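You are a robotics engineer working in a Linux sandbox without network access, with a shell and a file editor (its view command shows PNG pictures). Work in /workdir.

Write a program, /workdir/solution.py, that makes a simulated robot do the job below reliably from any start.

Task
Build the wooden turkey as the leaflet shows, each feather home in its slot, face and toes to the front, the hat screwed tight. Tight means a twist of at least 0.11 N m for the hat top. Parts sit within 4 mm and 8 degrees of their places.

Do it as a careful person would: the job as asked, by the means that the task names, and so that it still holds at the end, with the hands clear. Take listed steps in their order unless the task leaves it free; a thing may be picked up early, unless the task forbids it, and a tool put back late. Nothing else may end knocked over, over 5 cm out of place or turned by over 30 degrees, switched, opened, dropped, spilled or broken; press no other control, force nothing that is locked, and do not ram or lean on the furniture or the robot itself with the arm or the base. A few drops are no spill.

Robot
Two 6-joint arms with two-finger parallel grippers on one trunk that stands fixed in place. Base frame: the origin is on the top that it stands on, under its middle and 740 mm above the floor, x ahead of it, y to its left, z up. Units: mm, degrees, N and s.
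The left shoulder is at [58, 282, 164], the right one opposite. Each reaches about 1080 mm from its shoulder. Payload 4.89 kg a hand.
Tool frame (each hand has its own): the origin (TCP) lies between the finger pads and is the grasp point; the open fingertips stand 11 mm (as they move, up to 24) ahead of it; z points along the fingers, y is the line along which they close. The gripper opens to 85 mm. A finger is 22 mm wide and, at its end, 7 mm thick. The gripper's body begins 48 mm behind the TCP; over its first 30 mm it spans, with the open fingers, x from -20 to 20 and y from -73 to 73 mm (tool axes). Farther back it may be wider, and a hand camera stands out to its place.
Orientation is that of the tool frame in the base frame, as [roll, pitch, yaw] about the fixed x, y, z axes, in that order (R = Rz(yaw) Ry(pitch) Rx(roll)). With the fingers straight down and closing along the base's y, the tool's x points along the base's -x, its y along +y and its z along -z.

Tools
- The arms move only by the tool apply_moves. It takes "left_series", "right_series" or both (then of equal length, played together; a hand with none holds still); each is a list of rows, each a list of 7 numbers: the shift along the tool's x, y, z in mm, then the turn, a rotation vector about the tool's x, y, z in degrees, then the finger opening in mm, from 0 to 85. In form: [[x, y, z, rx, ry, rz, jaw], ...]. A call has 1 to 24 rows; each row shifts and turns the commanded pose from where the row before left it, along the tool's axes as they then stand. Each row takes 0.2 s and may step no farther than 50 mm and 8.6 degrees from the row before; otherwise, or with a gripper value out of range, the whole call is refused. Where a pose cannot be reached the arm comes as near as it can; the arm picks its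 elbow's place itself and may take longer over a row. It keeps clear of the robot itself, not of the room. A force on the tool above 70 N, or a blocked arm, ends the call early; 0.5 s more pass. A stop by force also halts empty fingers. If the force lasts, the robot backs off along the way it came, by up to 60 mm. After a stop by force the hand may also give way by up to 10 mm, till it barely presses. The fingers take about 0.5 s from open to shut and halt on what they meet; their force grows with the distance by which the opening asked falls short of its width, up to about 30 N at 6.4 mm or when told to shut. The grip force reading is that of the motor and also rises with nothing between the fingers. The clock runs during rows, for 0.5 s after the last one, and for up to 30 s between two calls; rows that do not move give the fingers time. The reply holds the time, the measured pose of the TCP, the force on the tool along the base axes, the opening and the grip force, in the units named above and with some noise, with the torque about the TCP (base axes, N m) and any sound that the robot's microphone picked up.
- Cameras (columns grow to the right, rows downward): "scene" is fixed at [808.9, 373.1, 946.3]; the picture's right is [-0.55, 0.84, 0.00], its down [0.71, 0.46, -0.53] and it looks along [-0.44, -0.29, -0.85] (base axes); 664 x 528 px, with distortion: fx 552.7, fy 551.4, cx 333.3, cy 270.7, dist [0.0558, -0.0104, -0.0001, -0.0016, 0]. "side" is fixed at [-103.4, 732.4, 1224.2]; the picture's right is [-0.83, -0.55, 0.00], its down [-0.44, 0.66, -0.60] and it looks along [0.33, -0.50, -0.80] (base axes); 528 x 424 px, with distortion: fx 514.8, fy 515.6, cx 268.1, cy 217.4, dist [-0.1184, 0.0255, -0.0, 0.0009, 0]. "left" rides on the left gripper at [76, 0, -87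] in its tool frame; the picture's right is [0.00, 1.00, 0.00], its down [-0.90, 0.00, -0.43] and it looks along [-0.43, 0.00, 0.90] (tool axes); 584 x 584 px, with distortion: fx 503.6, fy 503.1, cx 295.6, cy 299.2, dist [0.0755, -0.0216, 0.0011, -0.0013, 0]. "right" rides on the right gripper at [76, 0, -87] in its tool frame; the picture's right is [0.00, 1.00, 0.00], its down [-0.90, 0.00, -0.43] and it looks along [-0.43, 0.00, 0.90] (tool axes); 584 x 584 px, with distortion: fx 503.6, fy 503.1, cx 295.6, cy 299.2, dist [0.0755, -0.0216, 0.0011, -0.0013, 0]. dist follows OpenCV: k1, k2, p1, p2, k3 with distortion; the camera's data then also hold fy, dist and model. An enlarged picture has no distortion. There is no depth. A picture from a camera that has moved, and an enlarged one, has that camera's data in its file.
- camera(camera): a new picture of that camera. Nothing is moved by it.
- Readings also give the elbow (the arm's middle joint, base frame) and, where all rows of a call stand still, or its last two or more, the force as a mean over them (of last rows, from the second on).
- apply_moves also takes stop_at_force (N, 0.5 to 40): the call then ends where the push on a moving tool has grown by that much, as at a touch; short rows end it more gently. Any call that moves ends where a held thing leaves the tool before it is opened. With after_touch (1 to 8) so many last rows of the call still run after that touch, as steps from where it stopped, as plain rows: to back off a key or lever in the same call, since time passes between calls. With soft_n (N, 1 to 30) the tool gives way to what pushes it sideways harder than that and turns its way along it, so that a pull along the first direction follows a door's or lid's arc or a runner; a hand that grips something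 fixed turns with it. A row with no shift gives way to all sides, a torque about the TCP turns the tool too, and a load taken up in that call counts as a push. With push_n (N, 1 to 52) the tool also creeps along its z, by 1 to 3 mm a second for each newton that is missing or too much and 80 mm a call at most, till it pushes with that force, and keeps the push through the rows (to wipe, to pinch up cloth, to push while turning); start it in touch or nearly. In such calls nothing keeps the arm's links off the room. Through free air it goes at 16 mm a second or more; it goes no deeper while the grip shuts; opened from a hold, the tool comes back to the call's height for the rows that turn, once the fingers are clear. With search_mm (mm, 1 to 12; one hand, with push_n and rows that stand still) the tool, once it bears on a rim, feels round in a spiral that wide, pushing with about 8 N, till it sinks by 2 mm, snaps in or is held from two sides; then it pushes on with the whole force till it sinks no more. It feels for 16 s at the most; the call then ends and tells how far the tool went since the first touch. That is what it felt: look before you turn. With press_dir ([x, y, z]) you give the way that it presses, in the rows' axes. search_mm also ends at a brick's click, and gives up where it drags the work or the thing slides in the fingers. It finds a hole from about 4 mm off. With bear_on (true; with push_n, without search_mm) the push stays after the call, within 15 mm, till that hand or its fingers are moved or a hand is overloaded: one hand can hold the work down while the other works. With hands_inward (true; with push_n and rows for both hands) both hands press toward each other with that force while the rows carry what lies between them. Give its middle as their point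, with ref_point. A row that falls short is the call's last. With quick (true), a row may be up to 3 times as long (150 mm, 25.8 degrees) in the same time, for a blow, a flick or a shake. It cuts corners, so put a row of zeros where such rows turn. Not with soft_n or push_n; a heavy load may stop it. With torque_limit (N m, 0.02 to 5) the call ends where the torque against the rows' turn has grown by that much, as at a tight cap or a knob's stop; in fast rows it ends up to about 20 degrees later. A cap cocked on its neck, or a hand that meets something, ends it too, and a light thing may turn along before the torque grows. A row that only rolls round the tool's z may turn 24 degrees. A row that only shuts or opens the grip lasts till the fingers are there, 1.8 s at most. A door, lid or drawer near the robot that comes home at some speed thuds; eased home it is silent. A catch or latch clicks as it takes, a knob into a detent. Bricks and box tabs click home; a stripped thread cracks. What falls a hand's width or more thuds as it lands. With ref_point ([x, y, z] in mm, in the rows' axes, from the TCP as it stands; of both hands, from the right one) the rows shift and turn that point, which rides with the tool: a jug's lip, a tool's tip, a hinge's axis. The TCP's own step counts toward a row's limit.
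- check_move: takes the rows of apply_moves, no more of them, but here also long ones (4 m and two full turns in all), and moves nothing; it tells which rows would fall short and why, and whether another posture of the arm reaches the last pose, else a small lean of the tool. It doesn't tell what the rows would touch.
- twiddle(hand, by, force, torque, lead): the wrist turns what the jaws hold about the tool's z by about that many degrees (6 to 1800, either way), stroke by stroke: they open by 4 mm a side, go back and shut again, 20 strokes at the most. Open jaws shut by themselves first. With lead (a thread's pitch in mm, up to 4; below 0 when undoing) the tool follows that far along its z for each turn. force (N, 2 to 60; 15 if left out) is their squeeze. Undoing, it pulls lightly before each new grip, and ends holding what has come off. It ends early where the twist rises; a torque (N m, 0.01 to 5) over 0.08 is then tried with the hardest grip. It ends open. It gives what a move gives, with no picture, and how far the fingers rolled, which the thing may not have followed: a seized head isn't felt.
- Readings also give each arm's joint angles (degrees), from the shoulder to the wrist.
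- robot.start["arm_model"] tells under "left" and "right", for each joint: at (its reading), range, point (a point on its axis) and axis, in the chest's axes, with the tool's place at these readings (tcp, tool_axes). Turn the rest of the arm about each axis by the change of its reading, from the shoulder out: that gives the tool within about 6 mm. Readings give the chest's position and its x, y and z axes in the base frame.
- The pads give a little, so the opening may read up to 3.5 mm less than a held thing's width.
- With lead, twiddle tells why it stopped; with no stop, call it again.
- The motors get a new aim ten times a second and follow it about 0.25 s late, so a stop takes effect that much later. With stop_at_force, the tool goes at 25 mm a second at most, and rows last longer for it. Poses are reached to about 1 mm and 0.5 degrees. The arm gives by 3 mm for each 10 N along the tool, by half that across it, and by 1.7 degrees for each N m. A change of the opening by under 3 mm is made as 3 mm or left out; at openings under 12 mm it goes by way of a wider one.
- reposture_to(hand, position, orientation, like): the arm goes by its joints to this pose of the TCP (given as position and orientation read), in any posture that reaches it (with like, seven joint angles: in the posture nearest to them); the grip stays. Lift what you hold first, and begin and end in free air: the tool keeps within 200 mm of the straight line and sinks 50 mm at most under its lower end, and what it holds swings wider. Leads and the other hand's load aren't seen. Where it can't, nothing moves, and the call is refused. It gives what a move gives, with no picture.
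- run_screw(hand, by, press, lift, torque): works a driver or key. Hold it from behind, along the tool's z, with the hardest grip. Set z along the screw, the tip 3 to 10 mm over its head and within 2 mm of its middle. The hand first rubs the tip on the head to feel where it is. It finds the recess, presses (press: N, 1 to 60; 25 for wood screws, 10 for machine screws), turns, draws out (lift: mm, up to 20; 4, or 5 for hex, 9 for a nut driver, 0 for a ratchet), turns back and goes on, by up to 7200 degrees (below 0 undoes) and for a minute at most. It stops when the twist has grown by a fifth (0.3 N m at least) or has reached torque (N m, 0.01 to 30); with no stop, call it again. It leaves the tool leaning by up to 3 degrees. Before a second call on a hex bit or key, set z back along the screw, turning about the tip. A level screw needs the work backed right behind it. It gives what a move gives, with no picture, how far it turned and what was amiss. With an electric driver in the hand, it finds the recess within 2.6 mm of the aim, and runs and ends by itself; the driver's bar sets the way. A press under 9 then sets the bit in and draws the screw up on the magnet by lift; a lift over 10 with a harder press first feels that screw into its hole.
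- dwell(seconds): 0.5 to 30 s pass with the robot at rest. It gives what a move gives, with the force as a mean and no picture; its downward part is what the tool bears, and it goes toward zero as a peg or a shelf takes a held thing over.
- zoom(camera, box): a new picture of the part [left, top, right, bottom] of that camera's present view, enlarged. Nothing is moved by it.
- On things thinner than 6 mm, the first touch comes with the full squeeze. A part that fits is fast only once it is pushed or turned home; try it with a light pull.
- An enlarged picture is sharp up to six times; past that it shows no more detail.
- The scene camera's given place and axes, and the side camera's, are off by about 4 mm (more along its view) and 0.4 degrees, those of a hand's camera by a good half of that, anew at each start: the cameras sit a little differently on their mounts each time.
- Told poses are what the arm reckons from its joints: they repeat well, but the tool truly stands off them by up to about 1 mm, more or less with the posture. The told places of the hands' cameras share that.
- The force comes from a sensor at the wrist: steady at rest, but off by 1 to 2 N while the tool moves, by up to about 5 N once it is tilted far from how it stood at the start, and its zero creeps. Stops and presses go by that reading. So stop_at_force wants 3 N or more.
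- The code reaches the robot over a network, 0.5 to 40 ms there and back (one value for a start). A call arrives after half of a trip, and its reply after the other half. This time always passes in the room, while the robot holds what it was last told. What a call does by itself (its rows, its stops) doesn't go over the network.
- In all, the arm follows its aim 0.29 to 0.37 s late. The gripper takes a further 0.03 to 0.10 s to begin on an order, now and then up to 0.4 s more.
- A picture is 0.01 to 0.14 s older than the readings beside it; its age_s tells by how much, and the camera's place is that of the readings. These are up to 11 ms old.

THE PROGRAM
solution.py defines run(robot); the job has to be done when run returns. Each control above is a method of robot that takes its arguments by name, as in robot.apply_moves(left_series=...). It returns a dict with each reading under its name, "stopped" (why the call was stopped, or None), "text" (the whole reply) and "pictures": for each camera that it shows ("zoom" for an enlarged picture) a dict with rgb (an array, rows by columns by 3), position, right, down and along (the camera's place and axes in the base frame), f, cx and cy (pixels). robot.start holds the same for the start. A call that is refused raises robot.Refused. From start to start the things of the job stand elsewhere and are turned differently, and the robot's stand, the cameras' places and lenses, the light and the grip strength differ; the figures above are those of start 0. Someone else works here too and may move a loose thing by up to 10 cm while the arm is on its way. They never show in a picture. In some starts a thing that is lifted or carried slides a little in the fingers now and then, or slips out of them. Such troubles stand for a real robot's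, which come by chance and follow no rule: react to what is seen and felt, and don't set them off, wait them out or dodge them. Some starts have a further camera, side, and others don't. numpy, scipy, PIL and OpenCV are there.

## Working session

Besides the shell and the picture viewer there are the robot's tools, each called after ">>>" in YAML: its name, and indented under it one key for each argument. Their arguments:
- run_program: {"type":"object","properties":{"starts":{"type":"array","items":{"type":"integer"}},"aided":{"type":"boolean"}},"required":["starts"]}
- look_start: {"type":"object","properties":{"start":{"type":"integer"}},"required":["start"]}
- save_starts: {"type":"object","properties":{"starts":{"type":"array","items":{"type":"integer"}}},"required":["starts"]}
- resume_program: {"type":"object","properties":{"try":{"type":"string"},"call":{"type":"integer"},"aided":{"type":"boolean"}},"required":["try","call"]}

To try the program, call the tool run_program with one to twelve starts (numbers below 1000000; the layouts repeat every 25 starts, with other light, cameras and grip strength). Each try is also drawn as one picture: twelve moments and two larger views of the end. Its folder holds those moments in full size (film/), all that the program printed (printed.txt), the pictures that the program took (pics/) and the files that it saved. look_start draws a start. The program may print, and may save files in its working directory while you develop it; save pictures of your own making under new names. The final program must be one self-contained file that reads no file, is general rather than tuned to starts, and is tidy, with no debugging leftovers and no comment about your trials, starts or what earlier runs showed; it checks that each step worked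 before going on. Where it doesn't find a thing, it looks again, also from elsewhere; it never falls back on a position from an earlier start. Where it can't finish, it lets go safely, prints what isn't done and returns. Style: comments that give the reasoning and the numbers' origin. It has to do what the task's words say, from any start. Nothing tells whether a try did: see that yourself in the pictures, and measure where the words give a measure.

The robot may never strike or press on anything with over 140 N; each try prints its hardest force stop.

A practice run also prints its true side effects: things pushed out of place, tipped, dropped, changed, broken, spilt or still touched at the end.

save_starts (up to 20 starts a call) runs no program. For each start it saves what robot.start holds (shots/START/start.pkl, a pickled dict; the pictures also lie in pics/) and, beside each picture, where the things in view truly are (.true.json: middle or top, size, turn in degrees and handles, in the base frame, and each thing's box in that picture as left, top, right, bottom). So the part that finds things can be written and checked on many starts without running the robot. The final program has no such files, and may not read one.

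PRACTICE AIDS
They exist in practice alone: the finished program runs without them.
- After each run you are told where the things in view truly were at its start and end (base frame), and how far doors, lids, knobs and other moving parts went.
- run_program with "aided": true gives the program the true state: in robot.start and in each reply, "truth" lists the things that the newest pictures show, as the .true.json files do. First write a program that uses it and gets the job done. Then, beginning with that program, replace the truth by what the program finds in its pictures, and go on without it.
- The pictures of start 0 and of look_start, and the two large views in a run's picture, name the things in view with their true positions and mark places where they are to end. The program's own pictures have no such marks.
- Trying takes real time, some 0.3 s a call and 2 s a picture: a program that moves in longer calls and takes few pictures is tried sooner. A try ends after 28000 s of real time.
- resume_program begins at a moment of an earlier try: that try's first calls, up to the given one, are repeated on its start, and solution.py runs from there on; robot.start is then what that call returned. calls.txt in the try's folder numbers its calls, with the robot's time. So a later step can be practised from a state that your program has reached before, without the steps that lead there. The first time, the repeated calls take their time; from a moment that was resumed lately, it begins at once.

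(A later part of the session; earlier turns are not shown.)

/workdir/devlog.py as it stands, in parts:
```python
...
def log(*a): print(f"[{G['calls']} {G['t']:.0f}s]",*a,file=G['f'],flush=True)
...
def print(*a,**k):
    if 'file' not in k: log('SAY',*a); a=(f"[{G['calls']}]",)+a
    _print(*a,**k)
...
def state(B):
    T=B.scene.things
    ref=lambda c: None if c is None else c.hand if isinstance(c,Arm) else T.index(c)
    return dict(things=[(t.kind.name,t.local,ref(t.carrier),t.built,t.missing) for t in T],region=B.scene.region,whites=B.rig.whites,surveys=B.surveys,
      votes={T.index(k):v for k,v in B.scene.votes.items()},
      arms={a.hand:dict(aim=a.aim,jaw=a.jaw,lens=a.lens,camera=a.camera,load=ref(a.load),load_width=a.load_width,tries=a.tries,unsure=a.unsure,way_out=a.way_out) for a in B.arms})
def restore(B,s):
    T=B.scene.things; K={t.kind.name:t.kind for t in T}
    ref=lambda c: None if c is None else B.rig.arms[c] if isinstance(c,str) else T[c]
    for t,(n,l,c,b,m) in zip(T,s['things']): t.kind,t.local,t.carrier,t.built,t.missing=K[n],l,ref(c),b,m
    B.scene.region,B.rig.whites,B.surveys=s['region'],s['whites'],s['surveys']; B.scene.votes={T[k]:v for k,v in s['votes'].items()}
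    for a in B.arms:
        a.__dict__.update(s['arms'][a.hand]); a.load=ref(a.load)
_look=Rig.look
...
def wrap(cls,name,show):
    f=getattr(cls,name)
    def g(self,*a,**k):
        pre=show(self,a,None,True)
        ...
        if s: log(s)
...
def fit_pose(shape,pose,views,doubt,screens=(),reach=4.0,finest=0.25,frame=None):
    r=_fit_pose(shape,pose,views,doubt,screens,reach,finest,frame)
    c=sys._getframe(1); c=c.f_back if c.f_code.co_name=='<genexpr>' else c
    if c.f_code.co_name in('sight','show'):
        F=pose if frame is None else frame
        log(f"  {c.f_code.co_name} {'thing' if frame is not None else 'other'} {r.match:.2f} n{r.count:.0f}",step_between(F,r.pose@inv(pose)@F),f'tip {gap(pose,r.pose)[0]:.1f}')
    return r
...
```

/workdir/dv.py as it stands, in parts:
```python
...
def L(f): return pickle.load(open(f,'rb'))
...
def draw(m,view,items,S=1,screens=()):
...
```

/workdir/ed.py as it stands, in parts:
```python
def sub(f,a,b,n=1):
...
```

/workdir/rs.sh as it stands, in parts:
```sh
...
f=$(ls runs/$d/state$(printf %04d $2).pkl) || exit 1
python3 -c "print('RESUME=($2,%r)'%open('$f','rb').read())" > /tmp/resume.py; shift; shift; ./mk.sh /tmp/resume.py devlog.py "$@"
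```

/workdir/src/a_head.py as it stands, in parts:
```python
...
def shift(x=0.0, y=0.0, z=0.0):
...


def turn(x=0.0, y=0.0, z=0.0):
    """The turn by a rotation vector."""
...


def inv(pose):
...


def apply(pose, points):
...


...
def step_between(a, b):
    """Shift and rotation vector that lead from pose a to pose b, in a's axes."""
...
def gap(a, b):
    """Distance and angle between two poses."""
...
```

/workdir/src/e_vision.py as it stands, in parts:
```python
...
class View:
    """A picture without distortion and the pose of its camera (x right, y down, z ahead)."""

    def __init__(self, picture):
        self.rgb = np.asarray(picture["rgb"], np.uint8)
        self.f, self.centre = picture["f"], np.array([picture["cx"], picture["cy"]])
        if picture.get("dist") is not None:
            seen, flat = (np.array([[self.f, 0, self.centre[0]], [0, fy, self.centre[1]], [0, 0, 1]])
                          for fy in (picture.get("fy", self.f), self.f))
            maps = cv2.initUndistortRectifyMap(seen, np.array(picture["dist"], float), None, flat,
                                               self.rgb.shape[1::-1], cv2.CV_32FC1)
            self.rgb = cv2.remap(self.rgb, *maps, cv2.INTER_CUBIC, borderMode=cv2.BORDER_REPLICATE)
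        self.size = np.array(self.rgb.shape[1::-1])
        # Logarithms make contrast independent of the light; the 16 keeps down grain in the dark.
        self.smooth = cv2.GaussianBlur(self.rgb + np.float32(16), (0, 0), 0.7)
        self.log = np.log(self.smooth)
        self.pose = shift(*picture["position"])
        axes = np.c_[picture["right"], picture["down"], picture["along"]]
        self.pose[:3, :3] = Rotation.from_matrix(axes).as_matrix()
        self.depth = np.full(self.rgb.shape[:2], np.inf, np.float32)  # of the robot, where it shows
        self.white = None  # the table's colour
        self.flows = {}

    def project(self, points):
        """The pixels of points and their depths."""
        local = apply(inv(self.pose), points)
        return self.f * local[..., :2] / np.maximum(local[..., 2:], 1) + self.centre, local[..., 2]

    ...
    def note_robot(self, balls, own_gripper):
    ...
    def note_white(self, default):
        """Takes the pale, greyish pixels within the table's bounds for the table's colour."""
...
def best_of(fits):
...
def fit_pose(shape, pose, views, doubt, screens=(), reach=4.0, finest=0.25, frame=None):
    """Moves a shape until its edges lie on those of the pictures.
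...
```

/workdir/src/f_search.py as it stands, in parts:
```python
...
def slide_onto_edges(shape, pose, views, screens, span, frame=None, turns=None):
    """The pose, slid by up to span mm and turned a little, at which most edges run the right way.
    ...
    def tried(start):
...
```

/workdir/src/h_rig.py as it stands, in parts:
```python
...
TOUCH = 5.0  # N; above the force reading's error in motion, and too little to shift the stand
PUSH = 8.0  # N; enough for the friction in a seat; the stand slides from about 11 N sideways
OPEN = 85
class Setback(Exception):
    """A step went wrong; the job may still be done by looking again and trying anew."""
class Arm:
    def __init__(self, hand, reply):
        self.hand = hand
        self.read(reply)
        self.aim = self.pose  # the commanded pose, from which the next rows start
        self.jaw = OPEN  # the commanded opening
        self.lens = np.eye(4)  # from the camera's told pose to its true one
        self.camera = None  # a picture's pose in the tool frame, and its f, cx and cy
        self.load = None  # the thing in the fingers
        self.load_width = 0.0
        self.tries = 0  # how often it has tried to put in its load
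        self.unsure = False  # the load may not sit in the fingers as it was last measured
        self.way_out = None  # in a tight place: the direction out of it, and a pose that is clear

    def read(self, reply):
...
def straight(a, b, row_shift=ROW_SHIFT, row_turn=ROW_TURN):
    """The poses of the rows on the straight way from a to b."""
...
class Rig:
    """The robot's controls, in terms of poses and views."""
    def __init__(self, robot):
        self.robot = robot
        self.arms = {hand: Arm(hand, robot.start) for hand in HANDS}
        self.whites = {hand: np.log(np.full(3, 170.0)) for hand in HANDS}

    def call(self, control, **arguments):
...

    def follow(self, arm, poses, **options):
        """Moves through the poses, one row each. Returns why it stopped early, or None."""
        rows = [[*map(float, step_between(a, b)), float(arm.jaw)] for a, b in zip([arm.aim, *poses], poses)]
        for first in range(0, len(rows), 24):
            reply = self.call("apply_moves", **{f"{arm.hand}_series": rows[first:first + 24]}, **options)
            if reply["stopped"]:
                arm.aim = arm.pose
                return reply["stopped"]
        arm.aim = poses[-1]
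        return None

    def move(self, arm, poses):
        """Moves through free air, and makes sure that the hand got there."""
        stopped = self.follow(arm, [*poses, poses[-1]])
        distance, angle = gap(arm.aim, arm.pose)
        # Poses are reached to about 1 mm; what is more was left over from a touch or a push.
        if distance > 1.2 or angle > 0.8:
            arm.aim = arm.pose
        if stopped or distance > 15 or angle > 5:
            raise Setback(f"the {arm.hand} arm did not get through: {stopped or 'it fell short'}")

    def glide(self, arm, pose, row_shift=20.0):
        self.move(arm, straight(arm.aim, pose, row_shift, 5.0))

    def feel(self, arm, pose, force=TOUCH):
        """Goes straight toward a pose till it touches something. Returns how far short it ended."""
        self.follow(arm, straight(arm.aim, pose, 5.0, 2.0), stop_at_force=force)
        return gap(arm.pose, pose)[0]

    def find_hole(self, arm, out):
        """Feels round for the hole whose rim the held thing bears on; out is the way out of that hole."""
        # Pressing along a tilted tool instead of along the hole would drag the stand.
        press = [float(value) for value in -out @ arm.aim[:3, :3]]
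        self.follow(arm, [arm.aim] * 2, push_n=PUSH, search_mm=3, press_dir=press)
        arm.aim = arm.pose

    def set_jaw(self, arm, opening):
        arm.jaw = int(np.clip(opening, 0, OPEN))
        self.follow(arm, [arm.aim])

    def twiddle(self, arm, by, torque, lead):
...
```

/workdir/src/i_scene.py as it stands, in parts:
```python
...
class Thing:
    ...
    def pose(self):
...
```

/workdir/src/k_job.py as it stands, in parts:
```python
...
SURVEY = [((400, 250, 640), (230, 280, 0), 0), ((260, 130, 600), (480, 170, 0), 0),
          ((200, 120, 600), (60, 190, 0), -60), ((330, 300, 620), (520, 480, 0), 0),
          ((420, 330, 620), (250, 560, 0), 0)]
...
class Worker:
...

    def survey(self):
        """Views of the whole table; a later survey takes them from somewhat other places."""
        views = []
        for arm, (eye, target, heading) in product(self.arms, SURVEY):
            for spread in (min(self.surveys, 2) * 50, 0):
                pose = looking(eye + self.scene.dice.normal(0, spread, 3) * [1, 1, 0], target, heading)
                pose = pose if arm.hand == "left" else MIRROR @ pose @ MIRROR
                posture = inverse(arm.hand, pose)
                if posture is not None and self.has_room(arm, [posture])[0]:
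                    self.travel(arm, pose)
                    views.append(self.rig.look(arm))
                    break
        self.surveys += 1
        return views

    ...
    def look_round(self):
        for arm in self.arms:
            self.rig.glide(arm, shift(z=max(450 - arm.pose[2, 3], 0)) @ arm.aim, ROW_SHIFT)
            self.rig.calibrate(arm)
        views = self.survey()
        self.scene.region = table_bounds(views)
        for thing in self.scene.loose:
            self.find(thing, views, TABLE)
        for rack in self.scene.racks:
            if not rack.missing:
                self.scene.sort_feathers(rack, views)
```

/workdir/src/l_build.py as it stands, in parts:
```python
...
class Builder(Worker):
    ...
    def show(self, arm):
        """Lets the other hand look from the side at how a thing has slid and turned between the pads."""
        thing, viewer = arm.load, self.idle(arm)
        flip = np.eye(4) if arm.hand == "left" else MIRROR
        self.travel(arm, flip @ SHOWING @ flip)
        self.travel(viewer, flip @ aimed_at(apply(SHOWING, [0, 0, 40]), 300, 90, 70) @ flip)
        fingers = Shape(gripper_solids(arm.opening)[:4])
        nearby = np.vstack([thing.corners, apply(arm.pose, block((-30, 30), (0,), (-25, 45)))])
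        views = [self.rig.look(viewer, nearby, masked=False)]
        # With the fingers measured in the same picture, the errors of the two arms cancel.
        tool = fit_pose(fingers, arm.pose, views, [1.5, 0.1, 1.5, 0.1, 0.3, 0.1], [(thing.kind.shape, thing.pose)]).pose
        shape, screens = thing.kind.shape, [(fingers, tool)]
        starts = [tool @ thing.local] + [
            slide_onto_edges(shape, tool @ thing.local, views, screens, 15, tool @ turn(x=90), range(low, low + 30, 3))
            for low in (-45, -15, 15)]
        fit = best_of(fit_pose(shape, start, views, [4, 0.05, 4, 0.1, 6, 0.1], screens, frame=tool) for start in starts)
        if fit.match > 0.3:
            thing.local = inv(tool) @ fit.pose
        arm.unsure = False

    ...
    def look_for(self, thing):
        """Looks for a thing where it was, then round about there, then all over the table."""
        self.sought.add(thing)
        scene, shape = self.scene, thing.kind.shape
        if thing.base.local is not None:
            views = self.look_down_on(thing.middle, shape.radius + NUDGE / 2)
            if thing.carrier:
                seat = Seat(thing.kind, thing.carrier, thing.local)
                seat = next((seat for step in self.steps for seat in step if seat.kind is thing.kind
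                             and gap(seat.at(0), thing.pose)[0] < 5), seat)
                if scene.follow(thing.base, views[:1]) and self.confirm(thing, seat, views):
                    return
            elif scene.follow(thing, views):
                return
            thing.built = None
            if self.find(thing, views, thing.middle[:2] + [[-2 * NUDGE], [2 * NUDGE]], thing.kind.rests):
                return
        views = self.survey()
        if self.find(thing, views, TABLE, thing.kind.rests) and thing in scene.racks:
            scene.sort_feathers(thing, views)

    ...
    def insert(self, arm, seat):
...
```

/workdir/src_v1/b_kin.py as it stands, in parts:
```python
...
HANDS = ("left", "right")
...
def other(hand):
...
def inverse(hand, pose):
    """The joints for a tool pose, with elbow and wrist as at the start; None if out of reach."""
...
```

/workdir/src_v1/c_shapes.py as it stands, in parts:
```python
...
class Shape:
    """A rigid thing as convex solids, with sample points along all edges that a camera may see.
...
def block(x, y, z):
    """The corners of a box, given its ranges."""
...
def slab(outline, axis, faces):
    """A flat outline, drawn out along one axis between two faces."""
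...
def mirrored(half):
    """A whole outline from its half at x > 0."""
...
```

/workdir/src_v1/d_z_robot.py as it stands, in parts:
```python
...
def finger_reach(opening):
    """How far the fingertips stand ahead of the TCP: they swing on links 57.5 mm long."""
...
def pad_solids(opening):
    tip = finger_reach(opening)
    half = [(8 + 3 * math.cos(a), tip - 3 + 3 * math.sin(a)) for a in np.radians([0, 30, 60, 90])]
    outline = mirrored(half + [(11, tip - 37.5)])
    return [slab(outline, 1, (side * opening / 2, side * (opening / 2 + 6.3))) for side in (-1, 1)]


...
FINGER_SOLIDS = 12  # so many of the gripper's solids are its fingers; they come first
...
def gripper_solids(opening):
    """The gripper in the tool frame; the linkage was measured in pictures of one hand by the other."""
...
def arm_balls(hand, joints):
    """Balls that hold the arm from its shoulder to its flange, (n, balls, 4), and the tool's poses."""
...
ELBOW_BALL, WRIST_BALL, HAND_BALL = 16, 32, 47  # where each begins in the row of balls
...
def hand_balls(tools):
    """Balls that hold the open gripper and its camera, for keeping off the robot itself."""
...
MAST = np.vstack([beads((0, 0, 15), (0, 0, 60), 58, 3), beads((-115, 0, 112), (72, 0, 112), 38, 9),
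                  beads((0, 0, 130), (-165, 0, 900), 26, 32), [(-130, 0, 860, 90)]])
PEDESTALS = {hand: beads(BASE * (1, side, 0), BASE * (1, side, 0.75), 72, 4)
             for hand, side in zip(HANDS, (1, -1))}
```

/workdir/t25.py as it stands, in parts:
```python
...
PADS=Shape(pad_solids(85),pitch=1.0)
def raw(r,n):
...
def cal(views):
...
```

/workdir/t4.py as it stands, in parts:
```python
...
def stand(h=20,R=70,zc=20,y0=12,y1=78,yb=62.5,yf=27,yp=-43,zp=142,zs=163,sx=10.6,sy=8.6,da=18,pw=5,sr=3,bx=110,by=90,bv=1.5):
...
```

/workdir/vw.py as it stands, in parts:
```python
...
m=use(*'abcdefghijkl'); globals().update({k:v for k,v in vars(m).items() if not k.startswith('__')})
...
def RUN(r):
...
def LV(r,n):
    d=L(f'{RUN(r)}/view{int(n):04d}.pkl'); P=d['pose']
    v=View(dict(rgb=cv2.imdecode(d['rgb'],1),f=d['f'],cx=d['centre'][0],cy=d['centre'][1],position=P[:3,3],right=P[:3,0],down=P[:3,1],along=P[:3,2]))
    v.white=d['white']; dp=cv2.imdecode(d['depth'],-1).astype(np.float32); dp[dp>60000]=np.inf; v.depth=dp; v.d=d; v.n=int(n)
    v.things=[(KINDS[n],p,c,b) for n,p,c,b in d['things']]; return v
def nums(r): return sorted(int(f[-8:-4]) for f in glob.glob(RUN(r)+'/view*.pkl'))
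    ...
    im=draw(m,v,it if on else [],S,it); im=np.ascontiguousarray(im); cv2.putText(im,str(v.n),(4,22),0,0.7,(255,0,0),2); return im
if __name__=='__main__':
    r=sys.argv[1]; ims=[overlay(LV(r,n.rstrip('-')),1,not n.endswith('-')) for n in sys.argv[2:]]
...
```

View /workdir/v/a.png

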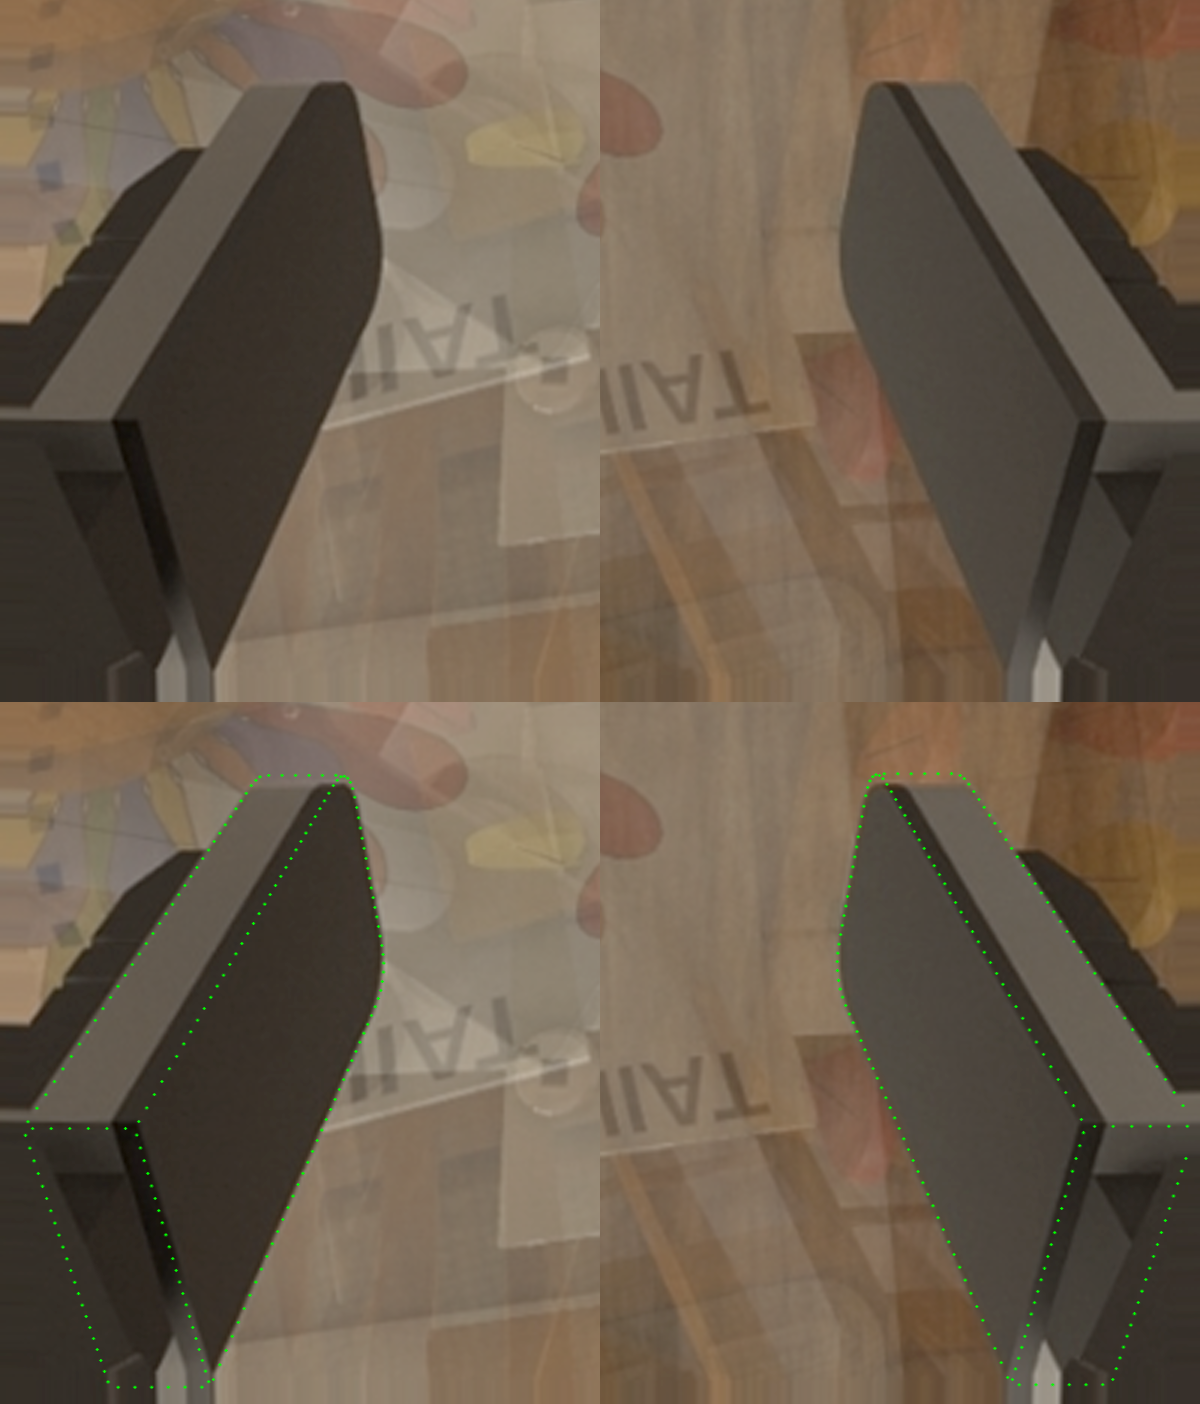

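```bash
cd /workdir && cat > t26.py <<'E'
import sys; A=sys.argv; sys.argv=A[:1]
from t25 import *
ims=[]
for r,hand in (('22_2','right'),('21','left'),('22_4','left'),('22_5','left')):
    vs=[raw(r,n) for n in nums(r)[2:12]]; vs=[v for v in vs if v.d['hand']==hand]
    lens,fits=cal(vs); print(vs[0].f,vs[0].size,(inv(vs[0].d['tool'])@vs[0].pose)[:3,3],[v.d['width'] for v in vs],[(round(float(f.match),2),f.pose[2,3].round(1).tolist()) for f in fits])
    v=vs[0]; v.rgb=np.mean([x.rgb for x in vs],0).astype(np.uint8); v.pose=inv(v.d['tool'])@v.pose; v.depth[:]=np.inf
    i=draw(m,v,[(PADS,best_of(fits).pose)],3)[-700:]; ims.append(i[:,-520:] if len(ims)%2 else i[:,:520])
from PIL import Image; Image.fromarray(np.hstack(ims)).save('v/a.png')
E
python3 t26.py
```

```text
503.6 [584 584] [ 75.92   0.87 -88.33] [85.3, 85.3, 85.3, 85.3, 85.3] [(0.53, -4.5), (0.58, -4.0), (0.58, -4.0), (0.4, -0.1), (0.38, 1.3), (0.35, 4.2), (0.25, 7.9)]
503.6 [584 584] [ 77.78  -1.23 -86.3 ] [85.1, 85.1, 85.1, 85.1, 85.1] [(0.38, -5.4), (0.44, -1.0), (0.47, -0.7), (0.46, -0.7), (0.33, 3.5), (0.3, 4.8), (0.29, 8.2)]
503.6 [584 584] [ 77.71  -0.62 -86.03] [85.3, 85.3, 85.3, 85.3, 85.3] [(0.45, -6.8), (0.57, -1.7), (0.58, -1.6), (0.58, -1.5), (0.4, 2.4), (0.38, 3.9), (0.37, 7.2)]
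503.6 [584 584] [ 77.97  -0.97 -85.77] [85.2, 85.2, 85.2, 85.2, 85.2] [(0.36, -6.2), (0.44, -0.3), (0.44, 0.2), (0.42, 1.1), (0.26, 4.7), (0.29, 5.3), (0.27, 8.2)]
```

View /workdir/v/a.png

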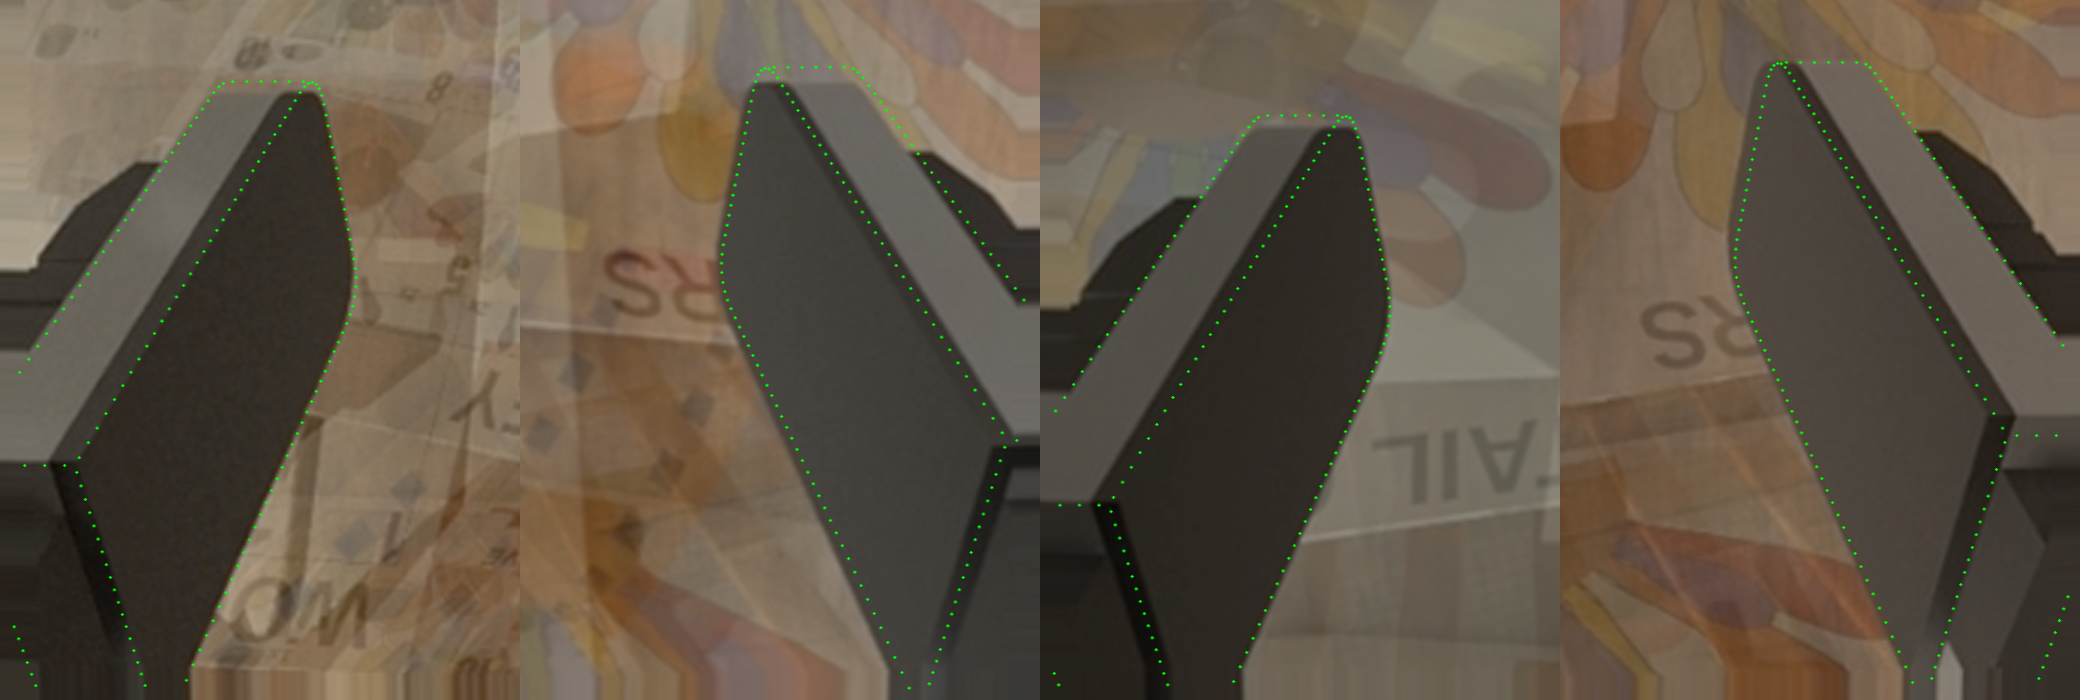

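```bash
cd /workdir && cat > t27.py <<'E'
import sys; A=sys.argv; sys.argv=A[:1]
from t25 import *
from scipy.optimize import minimize
data=[]
for r in '21 22_2 22_4 22_5 22_6'.split():
  for hand in HANDS:
    vs=[raw(r,n) for n in nums(r)[2:12]]; vs=[v for v in vs if v.d['hand']==hand]
    lens,fits=cal(vs); v=vs[0]; v.smooth=np.mean([x.smooth for x in vs],0); v.pose=inv(v.d['tool'])@v.pose; v.depth[:]=np.inf
    data.append((v,best_of(fits).pose))
def pads(p):
    Lg,rad,w,t,s=p; tip=finger_reach(85)
    half=[(w/2-rad+rad*math.cos(a),tip-rad+rad*math.sin(a)) for a in np.radians([0,22,45,68,90])]
    o=mirrored(half+[(w/2,tip-Lg)])
    return Shape([slab(o,1,(k*42.5,k*(42.5+t))) for k in (-1,1)],[(np.array([(w/2,k*(42.5+s),tip-rad),(w/2,k*(42.5+s),tip-Lg)]),X) for k in (-1,1)],pitch=.7)
def cost(p,show=False):
    S=pads(p); fs=[fit_pose(S,P,[v],[3,3,3,.03,.03,.3],reach=1.2,finest=.1,frame=v.pose) for v,P in data]
    if show: print(np.array([f.match for f in fs]),np.array([f.pose[:3,3]-P[:3,3] for f,(v,P) in zip(fs,data)]).mean(0))
    return -np.mean([f.match for f in fs])
best=None
for p0 in ([37.5,3,22,6.3,1.3],[37.5,5.5,22,6.3,1.3],[35.5,3,22,6.3,1.3]):
    r=minimize(cost,p0,method='Nelder-Mead',options=dict(maxfev=150,initial_simplex=np.vstack([p0,p0+np.diag([1,1,.6,.3,.3])]))); print(r.x,r.fun); cost(r.x,True)
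    if best is None or r.fun<best.fun: best=r
S=pads(best.x); ims=[]
for v,P in data[:4]:
    f=fit_pose(S,P,[v],[3,3,3,.03,.03,.3],reach=1.2,finest=.1,frame=v.pose); v.rgb=np.clip(v.smooth-16,0,255).astype(np.uint8)
    i=draw(m,v,[(S,f.pose)],3)[-700:]; ims.append(i[:,-520:] if len(ims)%2 else i[:,:520])
from PIL import Image; Image.fromarray(np.hstack(ims)).save('v/a.png')
E
time python3 t27.py
```

```text
[37.42  5.08 21.88  6.54  1.52] -0.8423377000014238
[0.85 0.84 0.78 0.88 0.87 0.87 0.81 0.87 0.84 0.81] [-0.08 -0.1   0.19]
[37.42  5.17 21.88  6.57  1.52] -0.8434487725147879
[0.85 0.84 0.78 0.89 0.86 0.87 0.81 0.88 0.85 0.81] [-0.09 -0.1   0.2 ]
[37.28  4.96 21.97  6.57  1.5 ] -0.8397283956272117
[0.84 0.84 0.78 0.88 0.86 0.87 0.81 0.87 0.84 0.81] [-0.11 -0.1   0.1 ]
real	0m49.469s
user	0m48.824s
sys	0m0.356s
```

View /workdir/v/a.png

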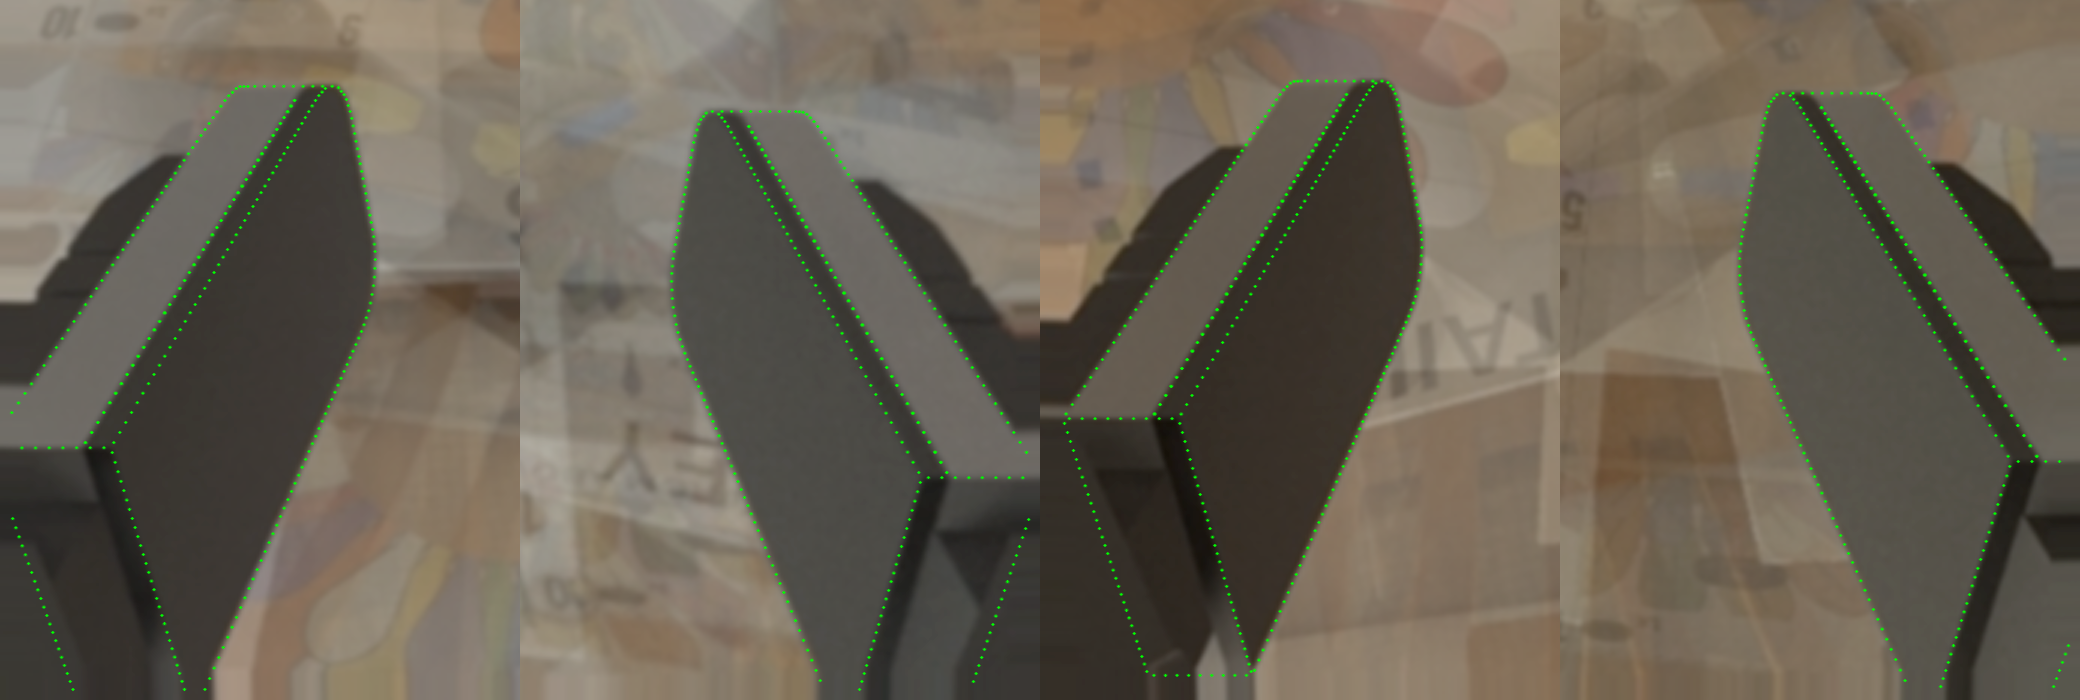

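```bash
cd /workdir && rm -rf src_v2 && cp -r src src_v2 && python3 - <<'E'
from ed import sub
sub('d_z','''    half = [(8 + 3 * math.cos(a), tip - 3 + 3 * math.sin(a)) for a in np.radians([0, 30, 60, 90])]
    outline = mirrored(half + [(11, tip - 37.5)])
    return [slab(outline, 1, (side * opening / 2, side * (opening / 2 + 6.3))) for side in (-1, 1)]
''','''    half = [(6 + 5 * math.cos(a), tip - 5 + 5 * math.sin(a)) for a in np.radians([0, 30, 60, 90])]
    outline = mirrored(half + [(11, tip - 37.4)])
    return [slab(outline, 1, (side * opening / 2, side * (opening / 2 + 6.5))) for side in (-1, 1)]


def pads_shape(opening):
    """The pads as the hand's own camera sees them, with the seams of their 1.5 mm of rubber."""
    seams = [(block((11,), (side * (opening / 2 + 1.5),), finger_reach(opening) - np.array([5, 37.4])), X)
             for side in (-1, 1)]
    return Shape(pad_solids(opening), seams, 0.7)
''')
s=open('src/e_vision.py').read()
a=s.index('    def __init__(self, picture):'); b=s.index('    def project(self')
s=s[:a]+'''    def __init__(self, rgb, f, centre, pose):
        self.rgb, self.f, self.centre, self.pose = rgb, f, centre, pose
        self.size = np.array(rgb.shape[1::-1])
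        # Logarithms make contrast independent of the light; the 16 keeps down grain in the dark.
        self.smooth = cv2.GaussianBlur(np.float32(rgb) + 16, (0, 0), 0.7)
        self.log = np.log(self.smooth)
        self.depth = np.full(rgb.shape[:2], np.inf, np.float32)  # of the robot, where it shows
        self.white = None  # the table's colour
        self.flows = {}

    @classmethod
    def of(cls, picture):
        rgb, f, centre = np.asarray(picture["rgb"], np.uint8), picture["f"], np.array([picture["cx"], picture["cy"]])
        if picture.get("dist") is not None:
            seen, flat = (np.array([[f, 0, centre[0]], [0, fy, centre[1]], [0, 0, 1]]) for fy in (picture.get("fy", f), f))
            maps = cv2.initUndistortRectifyMap(seen, np.array(picture["dist"], float), None, flat,
                                               rgb.shape[1::-1], cv2.CV_32FC1)
            rgb = cv2.remap(rgb, *maps, cv2.INTER_CUBIC, borderMode=cv2.BORDER_REPLICATE)
        pose = shift(*picture["position"])
        pose[:3, :3] = Rotation.from_matrix(np.c_[picture["right"], picture["down"], picture["along"]]).as_matrix()
        return cls(rgb, f, centre, pose)

'''+s[b:]
open('src/e_vision.py','w').write(s)

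s=open('src/h_rig.py').read()
s=s.replace('''        self.aim = self.pose  # the commanded pose, from which the next rows start
''','')
s=s.replace('''        self.lens = np.eye(4)  # from the camera's told pose to its true one
        self.camera = None  # a picture's pose in the tool frame, and its f, cx and cy
''','''        view = View.of(reply["pictures"][hand])
        self.mount, self.f, self.centre = inv(self.pose) @ view.pose, view.f, view.centre  # its camera, as told
        self.lens = np.eye(4)  # from the camera's told pose to its true one
        self.white = np.log(np.full(3, 170.0))  # the table's colour as that camera saw it last
''')
s=s.replace('''        self.whites = {hand: np.log(np.full(3, 170.0)) for hand in HANDS}
''','')
a=s.index('    def follow(self'); 
s=s[:a]+'''    def follow(self, arm, poses, **options):
        """Moves through the poses, one row each. Returns why it stopped early, or None.

        The rows are reckoned from the measured pose, so each call also makes up for the last one's error."""
        rows = [[*map(float, step_between(a, b)), float(arm.jaw)] for a, b in zip([arm.pose, *poses], poses)]
        for first in range(0, len(rows), 24):
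            reply = self.call("apply_moves", **{f"{arm.hand}_series": rows[first:first + 24]}, **options)
            if reply["stopped"]:
                return reply["stopped"]
        return None

    def move(self, arm, poses):
        """Moves through free air, and makes sure that the hand got there."""
        stopped = self.follow(arm, [*poses, poses[-1]])
        distance, angle = gap(poses[-1], arm.pose)
        if stopped or distance > 15 or angle > 5:
            raise Setback(f"the {arm.hand} arm did not get through: {stopped or 'it fell short'}")

    def glide(self, arm, pose, row_shift=20.0):
        self.move(arm, straight(arm.pose, pose, row_shift, 5.0))

    def feel(self, arm, pose, force=TOUCH, start=None):
        """Goes straight toward a pose, from start if given, till it touches something. Returns how far short it ends."""
        poses = straight(arm.pose, pose, 5.0, 2.0) if start is None else [start, *straight(start, pose, 5.0, 2.0)]
        self.follow(arm, poses, stop_at_force=force)
        return gap(arm.pose, pose)[0]

    def find_hole(self, arm, out):
        """Feels round for the hole whose rim the held thing bears on; out is the way out of that hole."""
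        # Pressing along a tilted tool instead of along the hole would drag the stand.
        press = [float(value) for value in -out @ arm.pose[:3, :3]]
        self.follow(arm, [arm.pose] * 2, push_n=PUSH, search_mm=3, press_dir=press)

    def set_jaw(self, arm, opening):
        arm.jaw = int(np.clip(opening, 0, OPEN))
        self.follow(arm, [arm.pose])

    def twiddle(self, arm, by, torque, lead):
        self.call("twiddle", hand=arm.hand, by=by, torque=torque, lead=lead)
        arm.jaw = arm.opening

    def holds_twist(self, arm, torque):
        """Grips what is between the open fingers, and tells whether it bears that twist at rest."""
        opening = arm.jaw
        self.set_jaw(arm, 0)
        self.follow(arm, [arm.pose] * 2)
        before = arm.twist
        # A tight hat takes up about 0.1 N m for each degree.
        for _ in range(5):
            self.follow(arm, [arm.pose @ turn(z=1.0)] * 3)
            if arm.twist - before > torque:
                break
        holds = arm.twist - before > torque
        self.set_jaw(arm, opening)
        return holds

    def calibrate(self, arm, views):
        """Finds where the hand's camera truly sits from its views of the open pads, and corrects these views."""
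        # In the mean of the views only the fingers stay sharp.
        still = [View(np.mean([view.rgb for view in views], 0), arm.f, arm.centre, arm.mount)]
        pads = pads_shape(OPEN)
        # The pads' long edges fit at any depth, so several are tried.
        fit = best_of(fit_pose(pads, slide_onto_edges(pads, shift(z=depth), still, (), 6, shift(), [0]), still,
                               [3, 3, 3, 0.03, 0.03, 0.3], reach=1.5, finest=0.1, frame=arm.mount)
                      for depth in range(-12, 13, 2))
        arm.lens = inv(arm.mount) @ inv(fit.pose) @ arm.mount
        for view in views:
            view.pose = view.pose @ arm.lens

    def look(self, arm, points=None, masked=True):
        """A view from the hand: the whole picture, or an enlarged one that holds the points."""
        if points is None:
            view = View.of(self.call("camera", camera=arm.hand)["pictures"][arm.hand])
        else:
            local = apply(inv(arm.pose @ arm.mount @ arm.lens), points)
            pixels = arm.f * local[:, :2] / np.maximum(local[:, 2:], 20) + arm.centre
            # A sixth of the picture is as sharp as it gets.
            size = int(np.clip(np.ptp(pixels, axis=0).max() + 24, 98, arm.size))
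            corner = np.clip((pixels.min(0) + pixels.max(0) - size) / 2, 0, arm.size - size).astype(int)
            box = [*map(int, corner), *map(int, corner + size)]
            view = View.of(self.call("zoom", camera=arm.hand, box=box)["pictures"]["zoom"])
        view.pose = view.pose @ arm.lens
        if masked:
            idle = self.arms[other(arm.hand)]
            balls = [MAST, *PEDESTALS.values(), arm_balls(idle.hand, idle.joints)[0][0], hand_balls(idle.pose[None])[0],
                     arm_balls(arm.hand, arm.joints)[0][0, :WRIST_BALL + 5]]
            fingers = gripper_solids(arm.opening)[:FINGER_SOLIDS]
            view.note_robot(np.vstack(balls), [apply(arm.pose, solid) for solid in fingers])
        if points is None:
            view.note_white(arm.white)
            arm.white = view.white
        view.white = arm.white
        return view
'''
s=s.replace('''        self.mount, self.f, self.centre = inv(self.pose) @ view.pose, view.f, view.centre  # its camera, as told
''','''        self.mount = inv(self.pose) @ view.pose  # its camera in the tool frame, as told
        self.f, self.centre, self.size = view.f, view.centre, view.size.min()
''')
open('src/h_rig.py','w').write(s)
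for f in ('src/k_job.py','src/l_build.py'):
    s=open(f).read().replace('arm.aim','arm.pose'); open(f,'w').write(s)
sub('k_','''    def survey(self):
        """Views of the whole table; a later survey takes them from somewhat other places."""
        views = []
        for arm, (eye, target, heading) in product(self.arms, SURVEY):
''','''    def survey(self, arm):
        """Views of an arm's half of the table; a later survey takes them from somewhat other places."""
        views = []
        for eye, target, heading in SURVEY:
''')
sub('k_','''min(self.surveys, 2) * 50''','''min(self.surveys // 2, 2) * 50''')
sub('k_','''            self.rig.calibrate(arm)
        views = self.survey()
''','''        views = []
        for arm in self.arms:
            own = self.survey(arm)
            self.rig.calibrate(arm, own)
            views += own
''')
sub('l_','''        views = self.survey()
''','''        views = [view for arm in self.arms for view in self.survey(arm)]
''')
s=open('devlog.py').read()
s=s.replace("whites=B.rig.whites,","").replace("aim=a.aim,jaw=a.jaw,lens=a.lens,camera=a.camera,","pose=a.pose,joints=a.joints,width=a.width,jaw=a.jaw,lens=a.lens,mount=a.mount,white=a.white,")
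s=s.replace("B.scene.region,B.rig.whites,B.surveys=s['region'],s['whites'],s['surveys']","B.scene.region,B.surveys=s['region'],s['surveys']")
s=s.replace("        a.__dict__.update(s['arms'][a.hand]); a.load=ref(a.load)","        a.__dict__.update({k:v for k,v in s['arms'][a.hand].items() if k not in('pose','joints','width','aim','camera')}); a.load=ref(a.load)\n        if 'whites' in s: a.white=s['whites'][a.hand]")
s=s.replace("if c.f_code.co_name in('sight','show'):","if c.f_code.co_name in('sight','show') and (frame is not None or c.f_code.co_name=='show' or gap(pose,r.pose)[0]>1.5):")
s+='''wrap(Rig,'calibrate',lambda s,a,r,p: None if p is True else f" lens {a[0].hand} {step_between(np.eye(4),a[0].lens)}")\n'''
open('devlog.py','w').write(s)
s=open('vw.py').read()
s=s.replace("v=View(dict(rgb=cv2.imdecode(d['rgb'],1),f=d['f'],cx=d['centre'][0],cy=d['centre'][1],position=P[:3,3],right=P[:3,0],down=P[:3,1],along=P[:3,2]))","v=View(cv2.imdecode(d['rgb'],1),d['f'],d['centre'],P)")
s=s.replace("if __name__=='__main__':",'''class FakeRobot:
    class Refused(Exception): pass
def builder(r,n):
    """A Builder with the state saved at that call, for offline planning."""
    s=L(f'{RUN(r)}/state{int(n):04d}.pkl'); rb=FakeRobot(); st={'pictures':{}}
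    for h in HANDS:
        a=s['arms'][h]; P=a.get('pose',a.get('aim')); q=a.get('joints'); q=inverse(h,P) if q is None else q
        C=P@(a['mount'] if 'mount' in a else a['camera'][0])
        st.update({h+'_position':P[:3,3],h+'_orientation':Rotation.from_matrix(P[:3,:3]).as_euler('xyz',degrees=True),h+'_joint angles':np.insert(q,2,0),h+'_grip_width':a.get('width',a['load_width'] if a['load'] is not None else a['jaw']),h+'_contact_force':[0,0,0],h+'_torque':[0,0,0]})
        st['pictures'][h]=dict(rgb=np.zeros((584,584,3)),f=503.6,cx=292,cy=292,position=C[:3,3],right=C[:3,0],down=C[:3,1],along=C[:3,2])
    rb.start=st; B=Builder(rb); T=B.scene.things; K={t.kind.name:t.kind for t in T}
    ref=lambda c: None if c is None else B.rig.arms[c] if isinstance(c,str) else T[c]
    for t,x in zip(T,s['things']): t.kind,t.local,t.carrier,t.built,t.missing=K[x[0]],x[1],ref(x[2]),x[3],x[4]
    B.scene.region,B.surveys=s['region'],s['surveys']
    for a in B.arms:
        a.__dict__.update({k:v for k,v in s['arms'][a.hand].items() if k in('jaw','lens','load','load_width','tries','unsure','way_out')}); a.load=ref(a.load)
    return B
if __name__=='__main__':''')
open('vw.py','w').write(s)
E
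cat > t28.py <<'E'
from vw import *
import time
class A: pass
for r in '21 22_2 22_4 22_5 22_6'.split():
  for hand in HANDS:
    vs=[LV(r,n) for n in nums(r)[2:12]]; vs=[v for v in vs if v.d['hand']==hand]
    a=A(); a.mount,a.f,a.centre=vs[0].d['state']['arms'][hand]['camera']; ms=[]
    bo=m.best_of
    def b2(f):
        f=list(f); ms.extend((round(float(x.match),2),round(float(x.pose[2,3]),1)) for x in f); return bo(f)
    m.best_of=b2; t=time.time(); Rig.calibrate(None,a,vs); m.best_of=bo
    ms.sort(reverse=True); print(r,hand,step_between(np.eye(4),a.lens),ms[0],[x for x in ms if abs(x[1]-ms[0][1])>.7][:2],sum(abs(x[1]-ms[0][1])<.7 for x in ms),round(time.time()-t,1))
E
python3 t28.py; ls runs/022_start5/state00[56]*
```

```text
21 left [-0.42  2.56  1.97 -0.   -0.01  0.14] (0.83, -0.7) [(0.67, -4.9), (0.66, -6.8)] 5 0.3
21 right [ 1.03 -2.19  2.15  0.    0.    0.05] (0.83, -2.9) [(0.69, -4.7), (0.67, -7.0)] 4 0.2
22_2 left [ 0.91  1.85 -3.3   0.01 -0.01 -0.14] (0.77, 3.8) [(0.64, -2.3), (0.64, -2.5)] 4 0.2
22_2 right [-0.63 -1.07  3.91  0.    0.01 -0.06] (0.87, -4.0) [(0.69, -7.5), (0.69, -9.5)] 4 0.2
22_4 left [ 2.03 -0.98  0.98  0.01  0.01  0.15] (0.85, -1.3) [(0.66, -5.5), (0.65, -7.4)] 5 0.2
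22_4 right [-2.18 -4.29  0.23  0.   -0.01 -0.15] (0.86, -2.1) [(0.68, -5.5), (0.68, -8.8)] 4 0.2
22_5 left [ 1.56  3.85  1.05 -0.    0.    0.17] (0.85, 0.7) [(0.68, -5.8), (0.66, -5.7)] 5 0.2
22_5 right [-0.83 -1.09  3.62 -0.    0.01  0.36] (0.87, -3.7) [(0.7, -7.5), (0.69, -10.7)] 4 0.2
22_6 left [ 1.09  1.4  -0.37  0.    0.01 -0.04] (0.83, 0.9) [(0.7, -1.0), (0.65, -4.8)] 4 0.2
22_6 right [ 0.74  0.87  0.74 -0.    0.   -0.19] (0.81, -0.3) [(0.67, -4.9), (0.67, -6.8)] 4 0.2
runs/022_start5/state0059.pkl
runs/022_start5/state0066.pkl
```

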